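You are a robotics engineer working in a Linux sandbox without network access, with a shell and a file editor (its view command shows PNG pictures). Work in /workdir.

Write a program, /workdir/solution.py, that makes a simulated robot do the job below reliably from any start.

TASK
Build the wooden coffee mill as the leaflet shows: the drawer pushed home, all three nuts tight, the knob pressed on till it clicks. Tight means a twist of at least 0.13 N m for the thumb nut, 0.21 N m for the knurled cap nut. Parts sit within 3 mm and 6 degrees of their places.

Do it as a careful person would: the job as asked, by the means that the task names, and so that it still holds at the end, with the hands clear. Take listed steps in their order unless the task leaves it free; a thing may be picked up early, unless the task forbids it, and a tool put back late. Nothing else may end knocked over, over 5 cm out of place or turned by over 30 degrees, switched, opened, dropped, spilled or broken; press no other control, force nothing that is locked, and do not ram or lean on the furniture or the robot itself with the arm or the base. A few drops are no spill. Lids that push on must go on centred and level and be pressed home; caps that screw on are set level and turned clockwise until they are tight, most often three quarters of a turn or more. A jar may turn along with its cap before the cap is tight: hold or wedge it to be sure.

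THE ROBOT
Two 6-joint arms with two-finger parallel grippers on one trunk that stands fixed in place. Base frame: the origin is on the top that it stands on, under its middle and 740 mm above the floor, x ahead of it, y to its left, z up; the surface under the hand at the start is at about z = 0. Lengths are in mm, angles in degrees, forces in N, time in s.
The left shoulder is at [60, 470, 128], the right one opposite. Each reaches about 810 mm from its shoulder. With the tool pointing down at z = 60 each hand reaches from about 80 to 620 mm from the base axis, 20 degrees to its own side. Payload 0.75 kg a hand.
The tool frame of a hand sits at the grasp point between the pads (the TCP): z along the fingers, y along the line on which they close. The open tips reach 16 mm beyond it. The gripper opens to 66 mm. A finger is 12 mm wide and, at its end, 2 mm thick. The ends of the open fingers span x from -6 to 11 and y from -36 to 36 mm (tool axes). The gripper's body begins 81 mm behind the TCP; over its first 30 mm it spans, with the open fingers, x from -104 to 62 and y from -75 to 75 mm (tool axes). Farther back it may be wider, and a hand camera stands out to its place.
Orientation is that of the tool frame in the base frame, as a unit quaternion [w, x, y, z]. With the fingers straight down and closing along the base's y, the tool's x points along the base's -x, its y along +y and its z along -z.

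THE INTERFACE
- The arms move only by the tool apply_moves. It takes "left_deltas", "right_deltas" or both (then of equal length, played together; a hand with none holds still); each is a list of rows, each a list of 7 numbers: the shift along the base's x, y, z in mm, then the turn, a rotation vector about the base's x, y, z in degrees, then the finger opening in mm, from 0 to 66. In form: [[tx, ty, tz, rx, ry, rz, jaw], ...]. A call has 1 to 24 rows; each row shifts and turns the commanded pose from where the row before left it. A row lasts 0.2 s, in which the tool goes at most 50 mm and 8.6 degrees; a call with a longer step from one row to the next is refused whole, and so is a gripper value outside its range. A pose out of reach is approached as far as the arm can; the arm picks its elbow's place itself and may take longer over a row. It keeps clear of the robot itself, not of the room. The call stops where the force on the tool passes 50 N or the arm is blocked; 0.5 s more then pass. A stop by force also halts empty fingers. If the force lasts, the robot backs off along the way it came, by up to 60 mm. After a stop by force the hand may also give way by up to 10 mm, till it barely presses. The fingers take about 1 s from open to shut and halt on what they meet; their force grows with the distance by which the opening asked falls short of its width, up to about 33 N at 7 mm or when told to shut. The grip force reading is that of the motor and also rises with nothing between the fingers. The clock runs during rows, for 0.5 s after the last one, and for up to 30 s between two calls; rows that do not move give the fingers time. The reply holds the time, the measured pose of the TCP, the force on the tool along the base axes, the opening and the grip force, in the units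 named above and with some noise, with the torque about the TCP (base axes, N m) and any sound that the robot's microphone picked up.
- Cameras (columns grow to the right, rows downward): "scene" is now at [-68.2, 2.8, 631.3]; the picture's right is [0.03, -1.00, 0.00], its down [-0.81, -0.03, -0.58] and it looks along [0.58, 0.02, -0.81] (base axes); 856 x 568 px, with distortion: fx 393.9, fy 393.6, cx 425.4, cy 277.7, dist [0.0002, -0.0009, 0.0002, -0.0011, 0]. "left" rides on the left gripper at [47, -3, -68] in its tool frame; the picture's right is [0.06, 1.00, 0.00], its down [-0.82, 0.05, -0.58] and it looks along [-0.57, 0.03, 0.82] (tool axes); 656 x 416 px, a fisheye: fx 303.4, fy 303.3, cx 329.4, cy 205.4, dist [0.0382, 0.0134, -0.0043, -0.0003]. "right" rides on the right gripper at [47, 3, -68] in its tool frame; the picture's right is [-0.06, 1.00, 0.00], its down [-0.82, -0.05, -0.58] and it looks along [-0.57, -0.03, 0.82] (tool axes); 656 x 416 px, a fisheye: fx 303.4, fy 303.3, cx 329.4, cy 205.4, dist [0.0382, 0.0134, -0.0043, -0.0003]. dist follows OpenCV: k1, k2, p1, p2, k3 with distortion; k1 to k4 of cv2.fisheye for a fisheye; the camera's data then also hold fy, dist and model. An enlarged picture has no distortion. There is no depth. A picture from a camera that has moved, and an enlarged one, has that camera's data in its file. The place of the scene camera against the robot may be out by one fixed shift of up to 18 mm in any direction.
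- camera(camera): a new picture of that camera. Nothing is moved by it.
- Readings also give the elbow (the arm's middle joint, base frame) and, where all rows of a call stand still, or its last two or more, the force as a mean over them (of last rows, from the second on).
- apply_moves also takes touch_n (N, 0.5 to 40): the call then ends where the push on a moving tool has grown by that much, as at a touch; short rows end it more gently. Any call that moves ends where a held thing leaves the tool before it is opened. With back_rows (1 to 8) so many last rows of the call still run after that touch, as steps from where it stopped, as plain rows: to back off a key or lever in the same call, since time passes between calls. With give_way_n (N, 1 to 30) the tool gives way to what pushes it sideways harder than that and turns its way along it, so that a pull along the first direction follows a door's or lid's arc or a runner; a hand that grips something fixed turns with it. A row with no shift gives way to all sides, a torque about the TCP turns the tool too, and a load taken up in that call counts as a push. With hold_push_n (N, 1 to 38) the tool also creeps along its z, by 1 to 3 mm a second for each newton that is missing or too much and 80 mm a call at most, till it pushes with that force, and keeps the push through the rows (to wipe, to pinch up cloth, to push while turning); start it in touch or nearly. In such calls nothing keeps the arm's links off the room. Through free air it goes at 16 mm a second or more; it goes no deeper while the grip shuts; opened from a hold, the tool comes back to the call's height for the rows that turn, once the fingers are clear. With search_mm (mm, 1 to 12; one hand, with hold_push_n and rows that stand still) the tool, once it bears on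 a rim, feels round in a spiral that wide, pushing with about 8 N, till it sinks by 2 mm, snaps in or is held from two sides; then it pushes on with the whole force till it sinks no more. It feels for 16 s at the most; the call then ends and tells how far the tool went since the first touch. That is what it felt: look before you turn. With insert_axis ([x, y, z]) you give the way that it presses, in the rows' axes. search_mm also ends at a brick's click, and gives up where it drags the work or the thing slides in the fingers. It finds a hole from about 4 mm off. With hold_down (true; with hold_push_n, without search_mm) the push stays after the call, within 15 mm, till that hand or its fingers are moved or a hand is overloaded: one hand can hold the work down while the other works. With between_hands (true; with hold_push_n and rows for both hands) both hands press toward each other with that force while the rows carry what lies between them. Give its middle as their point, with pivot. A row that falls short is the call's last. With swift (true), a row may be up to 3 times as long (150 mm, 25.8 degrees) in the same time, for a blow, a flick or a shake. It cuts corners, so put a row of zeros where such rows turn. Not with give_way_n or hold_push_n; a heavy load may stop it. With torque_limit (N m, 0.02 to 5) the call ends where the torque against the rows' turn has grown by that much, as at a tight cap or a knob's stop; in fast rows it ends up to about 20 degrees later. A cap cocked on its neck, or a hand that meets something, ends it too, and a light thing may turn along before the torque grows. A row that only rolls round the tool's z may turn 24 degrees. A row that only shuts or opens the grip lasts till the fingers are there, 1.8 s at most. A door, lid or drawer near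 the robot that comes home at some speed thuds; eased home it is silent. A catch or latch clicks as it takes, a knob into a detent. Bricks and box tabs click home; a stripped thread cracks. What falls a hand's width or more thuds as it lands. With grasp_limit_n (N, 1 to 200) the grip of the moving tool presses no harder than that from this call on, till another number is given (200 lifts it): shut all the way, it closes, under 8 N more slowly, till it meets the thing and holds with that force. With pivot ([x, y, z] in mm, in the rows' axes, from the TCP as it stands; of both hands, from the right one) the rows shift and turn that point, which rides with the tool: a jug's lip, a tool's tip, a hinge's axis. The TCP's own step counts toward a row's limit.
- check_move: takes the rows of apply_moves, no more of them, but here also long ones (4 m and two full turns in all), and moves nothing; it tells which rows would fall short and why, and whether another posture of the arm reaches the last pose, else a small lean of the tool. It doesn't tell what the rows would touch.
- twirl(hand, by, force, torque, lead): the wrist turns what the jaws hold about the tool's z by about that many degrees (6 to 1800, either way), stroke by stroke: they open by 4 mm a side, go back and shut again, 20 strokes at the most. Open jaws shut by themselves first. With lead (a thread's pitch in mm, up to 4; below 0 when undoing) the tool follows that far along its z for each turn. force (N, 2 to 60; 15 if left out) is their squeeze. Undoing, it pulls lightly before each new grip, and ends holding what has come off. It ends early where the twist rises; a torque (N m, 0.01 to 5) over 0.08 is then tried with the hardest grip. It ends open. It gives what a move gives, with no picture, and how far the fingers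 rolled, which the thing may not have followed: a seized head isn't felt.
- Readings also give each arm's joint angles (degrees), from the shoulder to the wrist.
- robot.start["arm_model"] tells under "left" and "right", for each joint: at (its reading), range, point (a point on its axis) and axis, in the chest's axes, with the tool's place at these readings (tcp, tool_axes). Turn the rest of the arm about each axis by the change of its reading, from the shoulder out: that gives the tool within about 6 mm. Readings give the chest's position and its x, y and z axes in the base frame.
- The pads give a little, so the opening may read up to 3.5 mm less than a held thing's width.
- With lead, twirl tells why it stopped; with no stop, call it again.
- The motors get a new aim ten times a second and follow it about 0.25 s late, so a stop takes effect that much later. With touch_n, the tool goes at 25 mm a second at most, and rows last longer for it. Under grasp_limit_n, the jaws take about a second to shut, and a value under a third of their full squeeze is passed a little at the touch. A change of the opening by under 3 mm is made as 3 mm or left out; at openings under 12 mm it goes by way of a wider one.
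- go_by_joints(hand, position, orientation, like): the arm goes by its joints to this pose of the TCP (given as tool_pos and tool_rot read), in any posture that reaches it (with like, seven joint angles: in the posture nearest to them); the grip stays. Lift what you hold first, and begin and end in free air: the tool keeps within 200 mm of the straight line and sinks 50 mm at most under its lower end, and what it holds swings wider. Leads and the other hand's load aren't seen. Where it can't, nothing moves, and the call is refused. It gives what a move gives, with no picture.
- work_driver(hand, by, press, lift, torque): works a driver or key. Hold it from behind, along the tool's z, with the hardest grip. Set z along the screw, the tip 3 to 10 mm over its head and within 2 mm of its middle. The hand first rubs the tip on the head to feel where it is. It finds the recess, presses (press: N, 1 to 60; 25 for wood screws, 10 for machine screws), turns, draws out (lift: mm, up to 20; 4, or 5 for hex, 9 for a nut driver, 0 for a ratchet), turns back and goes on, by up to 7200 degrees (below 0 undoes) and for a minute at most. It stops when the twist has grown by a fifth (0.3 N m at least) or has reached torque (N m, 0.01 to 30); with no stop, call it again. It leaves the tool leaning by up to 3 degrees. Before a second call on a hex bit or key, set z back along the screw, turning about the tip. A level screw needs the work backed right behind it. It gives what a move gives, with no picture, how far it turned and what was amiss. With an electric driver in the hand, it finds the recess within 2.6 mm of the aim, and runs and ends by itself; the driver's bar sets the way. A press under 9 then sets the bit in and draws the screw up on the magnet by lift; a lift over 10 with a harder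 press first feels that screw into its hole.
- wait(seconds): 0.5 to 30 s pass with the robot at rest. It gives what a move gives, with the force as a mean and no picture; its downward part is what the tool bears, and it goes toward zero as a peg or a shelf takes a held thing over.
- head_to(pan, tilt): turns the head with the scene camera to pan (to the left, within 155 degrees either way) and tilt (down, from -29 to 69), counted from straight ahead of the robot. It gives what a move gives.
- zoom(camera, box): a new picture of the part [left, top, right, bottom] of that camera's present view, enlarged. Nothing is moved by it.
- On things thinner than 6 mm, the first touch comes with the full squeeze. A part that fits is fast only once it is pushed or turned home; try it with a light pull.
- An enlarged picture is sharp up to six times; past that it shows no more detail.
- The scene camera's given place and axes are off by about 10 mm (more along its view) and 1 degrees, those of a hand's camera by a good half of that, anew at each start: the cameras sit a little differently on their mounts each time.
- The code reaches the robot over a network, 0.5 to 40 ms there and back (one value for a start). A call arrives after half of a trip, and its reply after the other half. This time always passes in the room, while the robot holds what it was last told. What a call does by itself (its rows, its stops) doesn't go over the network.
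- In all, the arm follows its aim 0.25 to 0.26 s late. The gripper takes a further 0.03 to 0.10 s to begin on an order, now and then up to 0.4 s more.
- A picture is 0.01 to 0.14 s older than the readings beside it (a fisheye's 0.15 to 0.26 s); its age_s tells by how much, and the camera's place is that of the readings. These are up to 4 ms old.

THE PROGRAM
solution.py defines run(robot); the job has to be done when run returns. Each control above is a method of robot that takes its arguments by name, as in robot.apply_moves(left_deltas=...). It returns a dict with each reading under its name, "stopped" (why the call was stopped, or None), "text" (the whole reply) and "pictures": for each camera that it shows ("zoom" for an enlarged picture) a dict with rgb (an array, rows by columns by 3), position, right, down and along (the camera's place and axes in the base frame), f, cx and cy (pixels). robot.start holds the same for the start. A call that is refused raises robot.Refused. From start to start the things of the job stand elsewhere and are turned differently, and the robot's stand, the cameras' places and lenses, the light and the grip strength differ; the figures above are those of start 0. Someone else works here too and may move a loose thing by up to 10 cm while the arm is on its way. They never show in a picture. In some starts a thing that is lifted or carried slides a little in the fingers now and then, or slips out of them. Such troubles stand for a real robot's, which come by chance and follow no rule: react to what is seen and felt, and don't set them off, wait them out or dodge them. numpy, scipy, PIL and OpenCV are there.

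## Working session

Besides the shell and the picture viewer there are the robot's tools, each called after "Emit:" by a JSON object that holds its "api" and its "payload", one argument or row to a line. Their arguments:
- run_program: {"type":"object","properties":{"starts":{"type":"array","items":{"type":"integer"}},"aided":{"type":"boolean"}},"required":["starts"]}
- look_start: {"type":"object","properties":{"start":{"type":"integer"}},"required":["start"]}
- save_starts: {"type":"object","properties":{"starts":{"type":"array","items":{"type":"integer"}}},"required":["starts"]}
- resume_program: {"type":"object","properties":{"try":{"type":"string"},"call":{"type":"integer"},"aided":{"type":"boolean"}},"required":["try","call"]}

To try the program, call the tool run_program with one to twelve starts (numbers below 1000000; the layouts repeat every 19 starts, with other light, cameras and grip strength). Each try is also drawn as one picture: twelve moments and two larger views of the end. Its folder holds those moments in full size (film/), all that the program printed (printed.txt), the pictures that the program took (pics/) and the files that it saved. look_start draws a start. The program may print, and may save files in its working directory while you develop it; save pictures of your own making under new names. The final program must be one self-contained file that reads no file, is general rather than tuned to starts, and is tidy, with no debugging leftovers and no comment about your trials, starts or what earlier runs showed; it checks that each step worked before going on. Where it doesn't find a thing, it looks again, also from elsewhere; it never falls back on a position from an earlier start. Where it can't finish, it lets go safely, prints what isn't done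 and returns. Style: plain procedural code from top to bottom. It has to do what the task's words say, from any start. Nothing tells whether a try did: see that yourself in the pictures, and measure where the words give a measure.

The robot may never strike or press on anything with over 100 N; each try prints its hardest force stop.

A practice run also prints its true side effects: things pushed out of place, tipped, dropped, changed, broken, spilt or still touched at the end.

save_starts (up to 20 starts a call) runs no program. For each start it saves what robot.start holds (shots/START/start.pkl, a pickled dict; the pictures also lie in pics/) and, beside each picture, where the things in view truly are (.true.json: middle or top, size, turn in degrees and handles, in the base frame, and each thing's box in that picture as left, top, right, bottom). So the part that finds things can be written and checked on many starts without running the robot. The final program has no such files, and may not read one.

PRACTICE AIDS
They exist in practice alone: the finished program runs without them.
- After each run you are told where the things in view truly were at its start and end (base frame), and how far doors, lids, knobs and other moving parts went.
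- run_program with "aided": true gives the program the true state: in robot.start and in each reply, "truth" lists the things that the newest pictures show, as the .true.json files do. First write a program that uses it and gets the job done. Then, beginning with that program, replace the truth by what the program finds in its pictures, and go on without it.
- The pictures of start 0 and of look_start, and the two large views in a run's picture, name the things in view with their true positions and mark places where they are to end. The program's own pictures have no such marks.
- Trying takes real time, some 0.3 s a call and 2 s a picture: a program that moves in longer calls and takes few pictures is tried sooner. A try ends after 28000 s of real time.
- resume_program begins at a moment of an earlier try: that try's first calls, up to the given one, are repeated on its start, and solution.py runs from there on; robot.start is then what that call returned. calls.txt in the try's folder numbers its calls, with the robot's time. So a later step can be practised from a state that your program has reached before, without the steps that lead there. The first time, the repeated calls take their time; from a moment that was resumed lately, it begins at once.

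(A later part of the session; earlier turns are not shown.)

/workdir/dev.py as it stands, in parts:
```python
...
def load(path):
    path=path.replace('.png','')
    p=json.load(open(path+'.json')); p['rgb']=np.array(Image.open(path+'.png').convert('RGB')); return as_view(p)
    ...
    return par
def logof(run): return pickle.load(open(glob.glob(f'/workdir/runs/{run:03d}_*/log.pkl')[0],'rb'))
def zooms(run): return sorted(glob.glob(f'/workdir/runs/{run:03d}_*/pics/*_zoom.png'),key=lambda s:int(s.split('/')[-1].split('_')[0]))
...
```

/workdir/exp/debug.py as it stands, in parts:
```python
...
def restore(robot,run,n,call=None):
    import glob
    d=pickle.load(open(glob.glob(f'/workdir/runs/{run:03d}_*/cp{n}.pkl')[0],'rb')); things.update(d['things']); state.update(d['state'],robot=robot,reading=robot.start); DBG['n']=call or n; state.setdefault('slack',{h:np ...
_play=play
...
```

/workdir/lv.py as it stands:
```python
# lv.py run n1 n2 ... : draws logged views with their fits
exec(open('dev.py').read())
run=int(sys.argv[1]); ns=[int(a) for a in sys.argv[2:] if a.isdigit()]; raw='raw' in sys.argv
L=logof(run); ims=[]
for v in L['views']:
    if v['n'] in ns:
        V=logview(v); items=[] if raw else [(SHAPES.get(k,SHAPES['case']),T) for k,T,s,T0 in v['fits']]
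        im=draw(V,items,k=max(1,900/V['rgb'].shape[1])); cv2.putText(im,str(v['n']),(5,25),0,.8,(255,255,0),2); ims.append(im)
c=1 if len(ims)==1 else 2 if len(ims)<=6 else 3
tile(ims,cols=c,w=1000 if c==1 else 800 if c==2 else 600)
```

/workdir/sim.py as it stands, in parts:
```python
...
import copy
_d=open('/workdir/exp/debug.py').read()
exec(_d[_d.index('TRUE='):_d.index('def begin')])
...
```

Emit:
{"api": "run_program", "payload": {
  "starts": [3,5,7,10,16,17],
  "aided": true
}}

```text
start 3: the program ran to its end; ended at 519 s after 371 calls; force stops 0; side effects: none; picture: runs/022_start3/film.png
truly, at the start (base frame, mm): mill case middle [258.0, 25.0, 74.0], turned -90.0 degrees; burr shaft middle [417.0, 13.0, 52.0], turned 77.0 degrees; ring burr middle [237.0, 299.0, 5.0], turned -114.0 degrees; mill hopper middle [137.0, 293.0, 21.0], turned 180.0 degrees; bearing bridge middle [79.0, 187.0, 1.0], turned 23.0 degrees; nylon collar middle [334.0, -123.0, 2.0], turned -49.0 degrees; notched wheel middle [107.0, 61.0, 0.0], turned 146.0 degrees; mill crank middle [257.0, -133.0, 8.0], turned 82.0 degrees; mill drawer middle [71.0, -280.0, 16.0], turned -117.0 degrees; thumb nut middle [335.0, 352.0, 2.0], turned -8.0 degrees; thumb nut middle [448.0, 93.0, 2.0], turned 152.0 degrees; knurled cap nut middle [81.0, -39.0, 5.0], turned -59.0 degrees; crank knob middle [121.0, -104.0, 10.0], turned 164.0 degrees; shaft block middle [346.0, 171.0, 4.0], turned -80.0 degrees
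truly, at the end (base frame, mm): mill case middle [227.0, 79.0, 74.0], turned -4.0 degrees; burr shaft middle [227.0, 79.0, 132.0], turned 56.0 degrees; ring burr middle [227.0, 79.0, 93.0], turned 176.0 degrees; mill hopper middle [227.0, 78.0, 101.0], turned 163.0 degrees; bearing bridge middle [228.0, 80.0, 137.0], turned 176.0 degrees; notched wheel middle [228.0, 80.0, 159.0], turned -123.0 degrees; mill crank middle [250.0, 113.0, 175.0], turned 56.0 degrees; mill drawer middle [225.0, 55.0, 28.0], turned -4.0 degrees; thumb nut middle [335.0, 352.0, 2.0], turned -8.0 degrees; thumb nut middle [448.0, 93.0, 2.0], turned 152.0 degrees; knurled cap nut middle [81.0, -39.0, 5.0], turned -59.0 degrees; crank knob middle [121.0, -104.0, 10.0], turned 164.0 degrees; shaft block middle [346.0, 171.0, 4.0], turned -80.0 degrees; leaflet middle [596.0, 80.0, 128.0], turned -83.0 degrees
[371] real time 550 {'camera': (33, 28), 'apply_moves': (262, 413), 'go_by_joints': (2, 1), 'zoom': (74, 71)} began 08:01:35

start 5: the program crashed; ended at 101 s after 51 calls; force stops 0; side effects: none; picture: runs/022_start5/film.png
truly, at the start (base frame, mm): mill case middle [253.0, 22.0, 72.0], turned -92.0 degrees; burr shaft middle [385.0, -27.0, 50.0], turned -30.0 degrees; ring burr middle [180.0, 262.0, 4.0], turned -159.0 degrees; mill hopper middle [310.0, 262.0, 19.0], turned -118.0 degrees; bearing bridge middle [362.0, 335.0, -1.0], turned -12.0 degrees; nylon collar middle [107.0, -90.0, 1.0], turned 6.0 degrees; notched wheel middle [307.0, -210.0, -1.0], turned -23.0 degrees; mill crank middle [132.0, -171.0, 7.0], turned 124.0 degrees; mill drawer middle [210.0, -282.0, 14.0], turned 174.0 degrees; thumb nut middle [149.0, 347.0, 1.0], turned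 -84.0 degrees; thumb nut middle [349.0, 125.0, 1.0], turned 92.0 degrees; knurled cap nut middle [389.0, -350.0, 4.0], turned -66.0 degrees; crank knob middle [327.0, -313.0, 8.0], turned 160.0 degrees; shaft block middle [401.0, 99.0, 21.0], turned -101.0 degrees; leaflet middle [581.0, -139.0, 127.0], turned -106.0 degrees
truly, at the end (base frame, mm): mill case middle [212.0, 46.0, 72.0], turned -24.0 degrees; burr shaft middle [385.0, -27.0, 50.0], turned -30.0 degrees; ring burr middle [180.0, 262.0, 4.0], turned -159.0 degrees; bearing bridge middle [362.0, 335.0, -1.0], turned -12.0 degrees; nylon collar middle [107.0, -90.0, 1.0], turned 6.0 degrees; notched wheel middle [307.0, -210.0, -1.0], turned -23.0 degrees; mill crank middle [132.0, -171.0, 7.0], turned 124.0 degrees; mill drawer middle [210.0, -282.0, 14.0], turned 174.0 degrees; thumb nut middle [149.0, 347.0, 1.0], turned -84.0 degrees; thumb nut middle [349.0, 125.0, 1.0], turned 92.0 degrees; knurled cap nut middle [389.0, -350.0, 4.0], turned -66.0 degrees; crank knob middle [327.0, -313.0, 8.0], turned 160.0 degrees; shaft block middle [401.0, 99.0, 21.0], turned -101.0 degrees; leaflet middle [581.0, -139.0, 127.0], turned -106.0 degrees
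[51] real time 94 {'go_by_joints': (2, 1), 'zoom': (16, 19), 'apply_moves': (32, 62), 'camera': (1, 1)} began 08:01:47
Traceback (most recent call last):
  File "solution.py", line 1648, in run
    again(place_case); checkpoint('slid')
    ~~~~~^^^^^^^^^^^^
  File "solution.py", line 1633, in again
    try: return f(*a)
                ~^^^^
  File "solution.py", line 1557, in place_case
    return slide_case(*plan)
  File "solution.py", line 1264, in slide_case
    see_on_table(hand, 'case', 15)
    ~~~~~~~~~~~~^^^^^^^^^^^^^^^^^^
  File "solution.py", line 1187, in see_on_table
    raise Failed(f'the {name} is not where it was')
<run_path>.Failed: the case is not where it was

start 7: the program ran to its end; ended at 524 s after 364 calls; force stops 0; side effects: none; picture: runs/022_start7/film.png
truly, at the start (base frame, mm): mill case middle [350.0, -44.0, 71.0], turned -98.0 degrees; burr shaft middle [391.0, 167.0, 49.0], turned -159.0 degrees; ring burr middle [432.0, 455.0, 3.0], turned 6.0 degrees; mill hopper middle [427.0, 353.0, 18.0], turned 29.0 degrees; bearing bridge middle [94.0, 228.0, -2.0], turned 80.0 degrees; nylon collar middle [242.0, 44.0, 0.0], turned -44.0 degrees; notched wheel middle [162.0, 77.0, -2.0], turned 102.0 degrees; mill crank middle [341.0, -186.0, 6.0], turned 12.0 degrees; mill drawer middle [158.0, -294.0, 13.0], turned 102.0 degrees; thumb nut middle [488.0, 238.0, 0.0], turned 30.0 degrees; thumb nut middle [610.0, 177.0, 0.0], turned -162.0 degrees; knurled cap nut middle [130.0, -22.0, 3.0], turned 128.0 degrees; crank knob middle [291.0, 166.0, 7.0], turned 106.0 degrees; shaft block middle [459.0, 145.0, 1.0], turned -94.0 degrees; leaflet middle [637.0, -112.0, 126.0], turned -104.0 degrees
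truly, at the end (base frame, mm): mill case middle [287.0, -53.0, 71.0], turned -60.0 degrees; burr shaft middle [287.0, -53.0, 130.0], turned 173.0 degrees; ring burr middle [287.0, -53.0, 91.0], turned 118.0 degrees; mill hopper middle [288.0, -53.0, 98.0], turned 112.0 degrees; bearing bridge middle [287.0, -53.0, 134.0], turned 120.0 degrees; nylon collar middle [287.0, -53.0, 146.0], turned -128.0 degrees; notched wheel middle [287.0, -53.0, 157.0], turned 88.0 degrees; mill crank middle [247.0, -50.0, 173.0], turned 175.0 degrees; mill drawer middle [239.0, -81.0, 25.0], turned -59.0 degrees; thumb nut middle [488.0, 238.0, 0.0], turned 30.0 degrees; thumb nut middle [610.0, 177.0, 0.0], turned -162.0 degrees; knurled cap nut middle [130.0, -22.0, 3.0], turned 128.0 degrees; crank knob middle [291.0, 166.0, 7.0], turned 106.0 degrees; shaft block middle [459.0, 145.0, 1.0], turned -94.0 degrees; leaflet middle [637.0, -112.0, 126.0], turned -104.0 degrees
[364] real time 581 {'camera': (32, 31), 'apply_moves': (260, 440), 'zoom': (70, 74), 'go_by_joints': (2, 1)} began 08:01:38

start 10: the program ran to its end; ended at 529 s after 370 calls; force stops 0; side effects: none; picture: runs/022_start10/film.png
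truly, at the start (base frame, mm): mill case middle [193.0, -47.0, 76.0], turned 76.0 degrees; burr shaft middle [232.0, 91.0, 54.0], turned 86.0 degrees; ring burr middle [426.0, -20.0, 7.0], turned -87.0 degrees; mill hopper middle [380.0, 266.0, 23.0], turned 154.0 degrees; bearing bridge middle [102.0, 219.0, 3.0], turned 105.0 degrees; nylon collar middle [344.0, -29.0, 4.0], turned -71.0 degrees; notched wheel middle [300.0, 104.0, 2.0], turned 150.0 degrees; mill crank middle [322.0, -252.0, 10.0], turned -165.0 degrees; mill drawer middle [171.0, -256.0, 18.0], turned -106.0 degrees; thumb nut middle [353.0, 23.0, 4.0], turned -173.0 degrees; thumb nut middle [215.0, 183.0, 4.0], turned -17.0 degrees; knurled cap nut middle [511.0, -290.0, 7.0], turned 146.0 degrees; crank knob middle [285.0, -335.0, 12.0], turned -141.0 degrees; shaft block middle [392.0, 105.0, 25.0], turned -88.0 degrees; leaflet middle [583.0, -27.0, 130.0], turned -84.0 degrees
truly, at the end (base frame, mm): mill case middle [164.0, -29.0, 76.0], turned 64.0 degrees; burr shaft middle [165.0, -28.0, 134.0], turned -1.0 degrees; ring burr middle [164.0, -28.0, 95.0], turned -116.0 degrees; mill hopper middle [164.0, -29.0, 103.0], turned -2.0 degrees; bearing bridge middle [165.0, -28.0, 139.0], turned 64.0 degrees; notched wheel middle [165.0, -28.0, 161.0], turned 168.0 degrees; mill crank middle [205.0, -29.0, 177.0], turned -1.0 degrees; mill drawer middle [186.0, -40.0, 30.0], turned 64.0 degrees; thumb nut middle [353.0, 23.0, 4.0], turned -173.0 degrees; thumb nut middle [215.0, 183.0, 4.0], turned -17.0 degrees; knurled cap nut middle [511.0, -290.0, 7.0], turned 146.0 degrees; crank knob middle [285.0, -335.0, 12.0], turned -141.0 degrees; shaft block middle [392.0, 105.0, 25.0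], turned -88.0 degrees; leaflet middle [584.0, -27.0, 130.0], turned -84.0 degrees
[370] real time 577 {'camera': (32, 28), 'zoom': (70, 68), 'go_by_joints': (2, 1), 'apply_moves': (266, 441)} began 08:01:37

start 16: the program crashed; ended at 267 s after 171 calls; force stops 0; side effects: none; picture: runs/022_start16/film.png
truly, at the start (base frame, mm): mill case middle [355.0, 43.0, 69.0], turned 166.0 degrees; burr shaft middle [202.0, 132.0, 47.0], turned 45.0 degrees; ring burr middle [224.0, 380.0, 1.0], turned 76.0 degrees; mill hopper middle [339.0, 373.0, 16.0], turned 13.0 degrees; bearing bridge middle [123.0, 278.0, -4.0], turned 164.0 degrees; nylon collar middle [312.0, -103.0, -2.0], turned -41.0 degrees; notched wheel middle [317.0, -211.0, -4.0], turned 7.0 degrees; mill crank middle [394.0, -115.0, 4.0], turned 86.0 degrees; mill drawer middle [530.0, -255.0, 11.0], turned -4.0 degrees; thumb nut middle [250.0, 170.0, -2.0], turned 70.0 degrees; thumb nut middle [483.0, 349.0, -2.0], turned -139.0 degrees; knurled cap nut middle [247.0, -59.0, 1.0], turned -133.0 degrees; crank knob middle [249.0, -164.0, 5.0], turned -136.0 degrees; shaft block middle [395.0, 181.0, -1.0], turned -85.0 degrees; leaflet middle [608.0, 91.0, 124.0], turned -73.0 degrees
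truly, at the end (base frame, mm): mill case middle [148.0, -29.0, 69.0], turned 91.0 degrees; burr shaft middle [148.0, -30.0, 127.0], turned 31.0 degrees; ring burr middle [224.0, 380.0, 1.0], turned 76.0 degrees; mill hopper middle [339.0, 373.0, 16.0], turned 13.0 degrees; bearing bridge middle [123.0, 278.0, -4.0], turned 164.0 degrees; nylon collar middle [312.0, -103.0, -2.0], turned -41.0 degrees; notched wheel middle [317.0, -211.0, -4.0], turned 7.0 degrees; mill crank middle [394.0, -115.0, 4.0], turned 86.0 degrees; mill drawer middle [172.0, -30.0, 23.0], turned 91.0 degrees; thumb nut middle [250.0, 170.0, -2.0], turned 70.0 degrees; thumb nut middle [483.0, 349.0, -2.0], turned -139.0 degrees; knurled cap nut middle [144.0, -165.0, 1.0], turned 152.0 degrees; crank knob middle [249.0, -164.0, 5.0], turned -136.0 degrees; shaft block middle [395.0, 181.0, -1.0], turned -85.0 degrees
[171] real time 252 {'camera': (10, 9), 'apply_moves': (124, 189), 'zoom': (35, 36), 'go_by_joints': (2, 1)} began 08:01:49
Traceback (most recent call last):
  File "solution.py", line 1651, in run
    again(slide_on,name); checkpoint(name)
    ~~~~~^^^^^^^^^^^^^^^
  File "solution.py", line 1633, in again
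    try: return f(*a)
                ~^^^^
  File "solution.py", line 1424, in slide_on
    hand, width, goal = take(name)
                        ~~~~^^^^^^
  File "solution.py", line 1409, in take
    pick(hand, name, grip, width)
    ~~~~^^^^^^^^^^^^^^^^^^^^^^^^^
  File "solution.py", line 1225, in pick
    grasp(hand, name, grip, width)
    ~~~~~^^^^^^^^^^^^^^^^^^^^^^^^^
  File "solution.py", line 1220, in grasp
    raise Failed(f'the fingers did not shut on the {name}')
<run_path>.Failed: the fingers did not shut on the ring

start 17: the program ran to its end; ended at 505 s after 349 calls; force stops 0; side effects: none; picture: runs/022_start17/film.png
truly, at the start (base frame, mm): mill case middle [345.0, -25.0, 76.0], turned 62.0 degrees; burr shaft middle [172.0, 90.0, 54.0], turned 42.0 degrees; ring burr middle [279.0, 339.0, 8.0], turned 73.0 degrees; mill hopper middle [401.0, 260.0, 23.0], turned -106.0 degrees; bearing bridge middle [216.0, 202.0, 3.0], turned -14.0 degrees; nylon collar middle [469.0, -267.0, 5.0], turned -15.0 degrees; notched wheel middle [209.0, -154.0, 3.0], turned 166.0 degrees; mill crank middle [166.0, -30.0, 11.0], turned 94.0 degrees; mill drawer middle [232.0, -324.0, 18.0], turned 54.0 degrees; thumb nut middle [343.0, 168.0, 5.0], turned 81.0 degrees; thumb nut middle [564.0, 324.0, 5.0], turned 154.0 degrees; knurled cap nut middle [447.0, -166.0, 8.0], turned -48.0 degrees; crank knob middle [390.0, -170.0, 12.0], turned 95.0 degrees; shaft block middle [426.0, 153.0, 6.0], turned 90.0 degrees; leaflet middle [632.0, -92.0, 131.0], turned -85.0 degrees
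truly, at the end (base frame, mm): mill case middle [149.0, -47.0, 76.0], turned 79.0 degrees; burr shaft middle [149.0, -47.0, 135.0], turned 80.0 degrees; ring burr middle [149.0, -47.0, 96.0], turned 79.0 degrees; mill hopper middle [149.0, -47.0, 103.0], turned -165.0 degrees; bearing bridge middle [150.0, -46.0, 139.0], turned -101.0 degrees; nylon collar middle [149.0, -46.0, 151.0], turned 34.0 degrees; notched wheel middle [150.0, -46.0, 162.0], turned -142.0 degrees; mill crank middle [156.0, -7.0, 178.0], turned 80.0 degrees; mill drawer middle [232.0, -324.0, 18.0], turned 54.0 degrees; thumb nut middle [343.0, 168.0, 5.0], turned 81.0 degrees; thumb nut middle [564.0, 324.0, 5.0], turned 154.0 degrees; knurled cap nut middle [447.0, -166.0, 8.0], turned -48.0 degrees; crank knob middle [390.0, -170.0, 12.0], turned 95.0 degrees; shaft block middle [426.0, 153.0, 6.0], turned 90.0 degrees
[349] real time 521 {'apply_moves': (245, 379), 'camera': (31, 30), 'go_by_joints': (2, 1), 'zoom': (71, 77)} began 08:01:38
```

```bash
cd /workdir && grep -v "  move" runs/022_start17/log.txt | cut -c1-150 | sed -n 22,75p; echo; tail -12 runs/022_start16/log.txt | cut -c1-170; echo; tail -22 runs/022_start5/log.txt | cut -c1-170
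```

```text
       [   1.  ,   -0.07,    0.  , -195.  ],
       [   0.  ,    0.  ,    1.  ,    0.  ],
       [   0.  ,    0.  ,    0.  ,    1.  ]])]
[35] fit crank share 0.50 moved [ 1.21  1.62 -0.48  0.02 -0.16 -0.71] 0.2s
[37] fit crank share 0.45 moved [-0.02 -0.33 -0.56 -0.14 -0.03 -0.02] 0.2s
[43] fit crank share 0.41 moved [-0.71  0.08  0.91  0.04  0.25 -0.28] 0.2s
[53] slide [150. -45.] 76.95694878805745 3.2872256522916237 ['left']
[56] fit case share 0.33 moved [ 0.4  -0.65  0.7   0.05 -0.12 -0.06] 0.3s
[58] fit case share 0.28 moved [-0.97  0.15 -0.45  0.17  0.16 -0.19] 0.2s
[75] fit case share 0.30 moved [ 0.04 -0.8   0.98  0.12  0.12  1.9 ] 0.3s
[75] CHECKPOINT slid resume at 74 131.4
[75] ===== drawer 4.181780911922585 right pitch 30.0
[78] fit drawer share 0.40 moved [-0.19  0.73  0.26 -0.34 -0.59 -0.53] 0.2s
[80] fit drawer share 0.16 moved [ 0.27 -0.3  -3.16 -0.58 -0.75 -0.04] 0.2s
[80] FAILED the drawer is not where it was
[82] truth_find drawer [ 257.85 -342.78   -0.1 ]
[82] ===== drawer 4.181780911922585 right pitch 30.0
[84] fit drawer share 0.39 moved [ 0.    0.81  0.06 -0.33 -0.66 -0.56] 0.2s
[86] fit drawer share 0.20 moved [ 3.48 -1.59 -1.23 -0.17 -0.77 -0.71] 0.2s
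[86] FAILED the drawer is not where it was
[88] truth_find drawer [ 257.85 -342.78   -0.1 ]
[88] ===== drawer 4.181780911922585 right pitch 30.0
[90] fit drawer share 0.19 moved [-0.22  1.04 -4.05  0.07 -0.36 -1.83] 0.2s
[90] FAILED the drawer is not where it was
[92] truth_find drawer [ 257.85 -342.78   -0.1 ]
[123] fit mix share 0.38 moved [-0.51  0.83 -1.71 -0.03  0.19 -0.08] 0.1s
[123] fit drawer share 0.24 moved [ 0.1  -2.61 -0.71  0.04  0.23 -0.13] 0.1s
[123] share 0.23920727143971152 FINAL drawer 0.6007203844675075
[123] CHECKPOINT drawer resume at 122 218.6
[123] ===== shaft 0.5668430957362678 left pitch 15.0
[126] fit shaft share 0.31 moved [ 1.77  1.79  0.75  0.13 -0.02 -0.84] 0.2s
[128] fit shaft share 0.30 moved [-0.2  -0.25 -0.39 -0.03  0.02 -0.55] 0.2s
[134] fit shaft share 0.36 moved [-0.11 -0.1   0.53 -0.09 -0.    0.16] 0.2s
[137] fit shaft share 0.44 moved [-0.04  0.01 -0.03  0.02  0.04  0.19] 0.2s
[137] fit mix share 0.34 moved [ 0.15 -0.74  1.02  0.02 -0.06  0.07] 0.2s
[140] fit shaft share 0.40 moved [ 0.02 -0.   -0.05  0.02  0.01  0.03] 0.2s
[140] fit mix share 0.33 moved [-0.19  0.07 -0.34  0.05 -0.09 -0.18] 0.2s
[146] fit shaft share 0.37 moved [ 0.03 -0.02  0.   -0.01 -0.02  0.08] 0.2s
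[146] fit mix share 0.32 moved [-0.6  -0.1   0.2   0.01  0.23  0.08] 0.2s
[146] rel [ 0.43  0.08  0.19 -0.03 -0.3  -0.18]
[151] fit mix share 0.33 moved [-0.29  0.37 -0.55  0.    0.08 -0.04] 0.2s
[151] fit shaft share 0.37 moved [ 0.34  0.12  0.41 -0.13 -0.05  0.13] 0.2s
[151] share 0.37290202380470056 FINAL shaft [ 0.34  0.12  0.41 -0.13 -0.05  0.13]
[151] CHECKPOINT shaft resume at 149 252.5
[151] ===== ring 3.663216096525075 left pitch 14.999999999999972
[153] fit ring share 0.43 moved [ 1.43  0.66 -1.53  0.22 -0.01  0.28] 0.2s
[155] fit ring share 0.40 moved [ 0.54 -0.31  0.55  0.01 -0.04  0.03] 0.2s
[161] fit ring share 0.44 moved [ 0.77 -0.3   0.21 -0.14 -0.02  0.59] 0.3s
[165] fit ring share 0.43 moved [-0.02  0.   -0.01 -0.01  0.03 -0.06] 0.1s
[165] fit mix share 0.29 moved [-0.24 -0.67 -0.71 -0.13  0.07 -0.1 ] 0.2s
[172] fit ring share 0.37 moved [-0.    0.01  0.01  0.03  0.    0.12] 0.1s
[172] fit mix share 0.32 moved [-0.37  0.36  0.46  0.15 -0.13 -0.18] 0.2s
[178] fit ring share 0.51 moved [-0.02  0.04  0.04  0.02  0.02 -0.27] 0.1s
[178] fit mix share 0.36 moved [-0.23 -0.1  -0.31  0.05  0.01 -0.08] 0.2s

[164] ===== ring 3.419260083032956 left pitch 15.0
[165]   move left 23 cmd [  60.17  400.66 -157.82] got [  59.57  401.54 -136.68] at [209.97 372.9   85.91] F [ 0.4 -1.6  5.8] gap 60.2 
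[166] fit ring share 0.51 moved [ 2.94  1.72 -1.12  0.04  0.05  0.42] 0.1s
[167] TEXT left hand out of reach, approached as far as the arm can: row 3 (row 3: the arm would meet the robot's body; short by 13.0 mm and 0.0 degrees)
[167]   move left 4 cmd [ 10.81   5.52 -38.15] got [  8.47   2.11 -25.42] at [218.44 375.01  60.49] F [ 0.7 -1.5  4.8] gap 60.2 
[168] fit ring share 0.53 moved [ 0.35  0.51  0.98 -0.09 -0.06  0.14] 0.2s
[169]   move left 5 cmd [  1.77   4.   -10.95] got [ 0.  -0.  -0.1] at [218.44 375.01  60.39] F [ 0.2 -1.7  5.1] gap 60.2 
[170]   move left 2 cmd [-2.79 -8.37 27.14] got [-7.12 -3.65 21.28] at [211.32 371.36  81.67] F [ 1.2  0.1 -8.2] gap 60.2 
[171]   move left 3 cmd [0. 0. 0.] got [-0.  -1.2  0.9] at [211.31 370.16  82.57] F [-2.3  3.6 -5. ] gap 0.0 
[171] FAILED the fingers did not shut on the ring
[171] CHECKPOINT  resume at 171 267.2
[171] PRINT real time 252 {'camera': (10, 9), 'apply_moves': (124, 189), 'zoom': (35, 36), 'go_by_joints': (2, 1)} began 08:01:49

[33]   move right 21 cmd [ 192.66 -481.27   25.22] got [ 192.86 -472.7    31.57] at [ 320.15 -468.62  230.95] F [7.  0.8 3. ] gap 66.0 
[34]   move left 22 cmd [ -51.44 -423.5   -80.64] got [ -51.78 -422.2   -81.44] at [266.96  50.29 149.99] F [ 1.1 -2.   4.6] gap 66.0 
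[35] fit case share 0.39 moved [-1.22 -0.54  0.19  0.12 -0.17 -0.03] 0.2s
[36]   move left 4 cmd [ -9.86 -16.08 -31.26] got [ -6.25 -14.77 -29.6 ] at [260.71  35.53 120.39] F [ 1.1 -0.6  4.9] gap 66.0 
[37] fit case share 0.34 moved [ 0.29 -0.07  0.58  0.12 -0.12 -0.06] 0.2s
[38]   move left 5 cmd [-6.33 -5.28 -9.26] got [-7.88 -4.82 -8.73] at [252.83  30.71 111.66] F [ 1.2 -0.2  3.5] gap 66.0 
[39]   move left 5 cmd [ 1.75 -7.7  -3.19] got [ 0.21 -4.21 -8.19] at [253.04  26.5  103.47] F [-4.9  7.8  0.5] gap 66.0 
[40]   move left 4 cmd [-3.43  1.08 -5.31] got [-0.5  -1.81 -3.2 ] at [252.55  24.69 100.27] F [-2.5  3.7  1.9] gap 66.0 
[41]   move left 3 cmd [0. 0. 0.] got [-1.6  -0.29 -0.2 ] at [250.95  24.4  100.07] F [-2.5  3.8  0.4] gap 52.4 
[42]   move left 5 cmd [-7.61  5.25  8.97] got [-4.28  5.75 -0.56] at [246.67  30.15  99.51] F [  8.5 -12.6  -1.8] gap 52.1 
[43]   move left 4 cmd [-7.99  3.35 -0.37] got [-7.8   3.76 -0.08] at [238.87  33.91  99.43] F [ 7.8 -9.8 -2. ] gap 52.7 
[44]   move left 4 cmd [-8.5   2.86 -0.12] got [-8.46  2.72  0.51] at [230.41  36.63  99.93] F [ 6.5 -8.6  0.5] gap 53.3 
[45]   move left 4 cmd [-8.57  3.55 -0.41] got [-7.57  3.57  0.51] at [222.85  40.2  100.44] F [  5.2 -10.4  -1.4] gap 53.6 
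[46]   move left 5 cmd [-7.28 -1.4  -3.01] got [-7.85  3.07 -0.25] at [214.99  43.27 100.19] F [-1.2 10.8 -0.8] gap 53.9 
[47]   move left 4 cmd [-7.73  3.4  -1.12] got [-7.29  2.91  0.4 ] at [207.71  46.18 100.59] F [ 0.  11.2 -0.6] gap 53.6 
[48]   move left 2 cmd [2.27 2.57 2.37] got [0. 0. 0.] at [207.71  46.18 100.59] F [ 0.9 -4.4  0.8] gap 53.6 
[49]   move left 3 cmd [0. 0. 0.] got [-0.01 -0.   -0.01] at [207.7   46.18 100.58] F [ 0.3  2.7 -0.7] gap 61.7 
[50]   move left 9 cmd [-26.42  17.64  60.74] got [-26.19  17.16  53.81] at [181.5   63.34 154.39] F [ 1.2 -0.8 -7.5] gap 61.7 
[51] fit case share 0.07 moved [ 4.01 -0.08  1.72 -0.13  0.07 -2.6 ] 0.5s
[51] FAILED the case is not where it was
[51] CHECKPOINT  resume at 50 100.7
[51] PRINT real time 94 {'go_by_joints': (2, 1), 'zoom': (16, 19), 'apply_moves': (32, 62), 'camera': (1, 1)} began 08:01:47
```

```bash
cd /workdir && for s in 3 7 10 17; do echo $s; grep "FINAL\|rel \|perched\|FAILED\|TEXT\|=====" runs/022_start$s/log.txt | cut -c1-130 | sed 's/\(\.[0-9][0-9]\)[0-9]*/\1/g'; done
```

```text
3
[74] ===== drawer 4.17 right pitch 30.0
[129] share 0.22 FINAL drawer 0.19
[129] ===== shaft 0.56 left pitch 15.0
[153] rel [-0.09  0.15  0.33  0.12  0.14 -0.15]
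[158] share 0.43 FINAL shaft [-0.1   0.28  0.96  0.04  0.09 -0.55]
[158] ===== ring 3.81 left pitch 15.0
[160] FAILED the ring is not where it was
[162] ===== ring 3.32 left pitch 15.0
[192] rel [-0.22 -0.47  0.36 -0.01  0.03 -0.29]
[197] share 0.52 FINAL ring [-0.14 -0.45  0.63  0.03 -0.19  0.15]
[197] ===== hopper 2.72 left pitch 30.0
[230] rel [ 0.1  -0.07  1.31  0.15  0.21  0.  ]
[235] share 0.47 FINAL hopper [-0.05 -0.3   1.56  0.1   0.03  0.  ]
[235] ===== bridge 0.10 left pitch 0.0
[267] rel [ 0.19 -0.48  2.5   0.09  2.06  0.35]
[272] share 0.41 FINAL bridge [ 0.24 -0.46  0.91 -0.37  0.77  0.02]
[272] ===== collar 2.54 left pitch 30.0
[302] rel [-0.29  1.24  0.64  0.04 -0.19 -0.  ]
[307] share 0.62 FINAL collar [-0.56  1.58  1.08  0.09 -0.38 -0.  ]
[307] ===== wheel 3.24 left pitch 30.0
[334] rel [ 0.29 -0.3  -0.34  0.05  0.61  0.  ]
[339] share 0.22 FINAL wheel [-0.21 -0.11  0.22  0.79  0.59  0.01]
[339] ===== crank 4.17 right pitch 30.0
[366] rel [-0.34 -0.76  0.68 -0.17  0.22 -0.4 ]
[371] share 0.49 FINAL crank [ 0.12  1.01 -0.16 -3.63  2.92 -1.23]
7
[53] ===== drawer 4.17 right pitch 30.0
[112] share 0.11 FINAL drawer -0.0
[112] ===== shaft 2.31 left pitch 30.0
[136] rel [ 0.05 -0.52  0.62 -0.69 -0.52 -2.37]
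[141] share 0.33 FINAL shaft [-0.2  -0.09  1.18 -0.25 -0.18 -6.72]
[141] ===== ring 7.29 left pitch 30.0
[169] rel [-0.03 -0.45  0.55 -0.03 -0.07 -0.2 ]
[174] share 0.38 FINAL ring [-0.79  0.82  2.14 -0.3  -0.22 -2.3 ]
[174] ===== hopper 4.06 left pitch 30.0
[211] rel [-0.03  0.17  1.96  0.47  0.36 -0.  ]
[216] share 0.31 FINAL hopper [ 0.52  0.28  2.82 -0.28 -0.61  0.  ]
[216] ===== bridge 3.55 left pitch 30.0
[253] rel [-0.44  0.33  2.49  0.56 -1.07 -1.66]
[258] share 0.35 FINAL bridge [-0.47 -0.18  2.36  0.5  -0.19  0.06]
[258] ===== collar 3.59 left pitch 30.0
[291] rel [ 0.16 -0.27  1.26 -0.19 -0.64  0.01]
[296] share 0.42 FINAL collar [ 0.77  0.49  2.49  0.56 -2.    0.01]
[296] ===== wheel 0.55 right pitch 15.0
[328] rel [-0.49 -0.08  0.67  0.2   0.41 -0.  ]
[333] share 0.28 FINAL wheel [ 0.21 -0.94  1.19  0.12  0.95 -0.01]
[333] ===== crank 2.61 right pitch 30.0
[359] rel [-0.28  0.14  0.62  0.13  0.14 -0.59]
[364] share 0.50 FINAL crank [-0.75  0.96 -0.65  0.87 -1.97 -1.17]
10
[61] ===== drawer 3.60 right pitch 30.0
[116] share 0.32 FINAL drawer 1.65
[116] ===== shaft 0.58 left pitch 15.0
[146] rel [ 0.29 -0.31  0.7  -0.03 -0.28  0.24]
[151] share 0.36 FINAL shaft [ 0.52 -0.13  1.57 -0.09 -0.1  -2.77]
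[151] ===== ring 3.27 right pitch 15.0
[179] rel [-0.59  0.48  0.46  0.02 -0.23  0.06]
[184] share 0.56 FINAL ring [-0.62  0.49  0.57  0.22 -0.07 -0.08]
[184] ===== hopper 2.88 left pitch 30.0
[221] rel [-0.11 -0.69  1.46 -0.64 -0.13  0.  ]
[226] share 0.38 FINAL hopper [-0.98 -0.75  4.14 -0.6   0.43 -0.  ]
[226] ===== bridge 0.69 left pitch 15.0
[256] rel [-0.48 -0.02  2.56 -0.43  1.17 -1.34]
[261] share 0.33 FINAL bridge [-0.53  0.14  2.55 -0.95 -1.13  0.37]
[261] ===== collar 0.00 right pitch 0.0
[293] rel [ 0.13 -0.7   1.95  0.85 -0.44 -0.  ]
[298] share 0.59 FINAL collar [-0.12 -1.24  2.64  0.21 -0.54  0.  ]
[298] ===== wheel 1.01 left pitch 15.0
[331] rel [-0.6   0.42  1.32 -0.6  -0.89 -0.  ]
[336] share 0.28 FINAL wheel [-0.69  0.34  1.16 -0.18 -0.37 -0.  ]
[336] ===== crank 0.60 right pitch 0.0
[365] rel [ 1.04  0.01  0.89  1.88 -1.34  1.15]
[370] share 0.46 FINAL crank [-0.66 -0.17  0.29 -0.63  2.23 -2.33]
17
[75] ===== drawer 4.18 right pitch 30.0
[80] FAILED the drawer is not where it was
[82] ===== drawer 4.18 right pitch 30.0
[86] FAILED the drawer is not where it was
[88] ===== drawer 4.18 right pitch 30.0
[90] FAILED the drawer is not where it was
[123] share 0.23 FINAL drawer 0.60
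[123] ===== shaft 0.56 left pitch 15.0
[146] rel [ 0.43  0.08  0.19 -0.03 -0.3  -0.18]
[151] share 0.37 FINAL shaft [ 0.34  0.12  0.41 -0.13 -0.05  0.13]
[151] ===== ring 3.66 left pitch 14.99
[178] rel [ 0.07  0.33  0.29 -0.05 -0.13 -0.34]
[183] share 0.54 FINAL ring [-0.07  0.34  0.44 -0.03  0.16 -0.32]
[183] ===== hopper 3.14 left pitch 30.0
[213] rel [-0.21 -0.64  1.16 -0.02 -0.77 -0.  ]
[218] share 0.47 FINAL hopper [-0.43 -0.45  1.02  0.    0.03  0.  ]
[218] ===== bridge 0.79 left pitch 15.0
[246] rel [0.25 0.15 1.05 0.51 0.72 0.12]
[251] share 0.38 FINAL bridge [0.23 0.02 0.77 0.62 0.08 0.32]
[251] ===== collar 9.06e-06 right pitch 0.0
[279] rel [-0.2   0.31  0.63  0.07  0.04 -0.  ]
[284] share 0.46 FINAL collar [-0.37  0.16  1.16  0.4  -0.01 -0.  ]
[284] ===== wheel 2.40 right pitch 30.0
[313] rel [ 0.1   0.22  0.05 -0.72  0.22  0.  ]
[318] share 0.28 FINAL wheel [ 0.26  0.26  0.23 -0.69 -0.9   0.01]
[318] ===== crank 0.65 right pitch 15.0
[344] rel [-0.19  0.04  0.54 -0.09 -0.11 -0.51]
[349] share 0.47 FINAL crank [-0.31 -0.23  0.16 -3.73  0.36 -0.8 ]
```

```bash
cd /workdir && python3 - <<'E'
s=open('dev.py').read()
s=s.replace("def logof(run): return pickle.load(open(glob.glob(f'/workdir/runs/{run:03d}_*/log.pkl')[0],'rb'))","""def rundir(run):
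    r,_,s=str(run).partition('_'); return glob.glob(f'/workdir/runs/{int(r):03d}_start{s or "*"}')[0]
def logof(run): return pickle.load(open(rundir(run)+'/log.pkl','rb'))""")
open('dev.py','w').write(s)
s=open('lv.py').read().replace("run=int(sys.argv[1])","run=sys.argv[1]"); open('lv.py','w').write(s)
s=open('exp/debug.py').read()
s=s.replace("glob.glob(f'/workdir/runs/{run:03d}_*/cp{n}.pkl')[0]","f'/workdir/runs/{run}/cp{n}.pkl'")
open('exp/debug.py','w').write(s)
E
python3 lv.py 22_17 78 80 86 90
```

```text
(no output)
```

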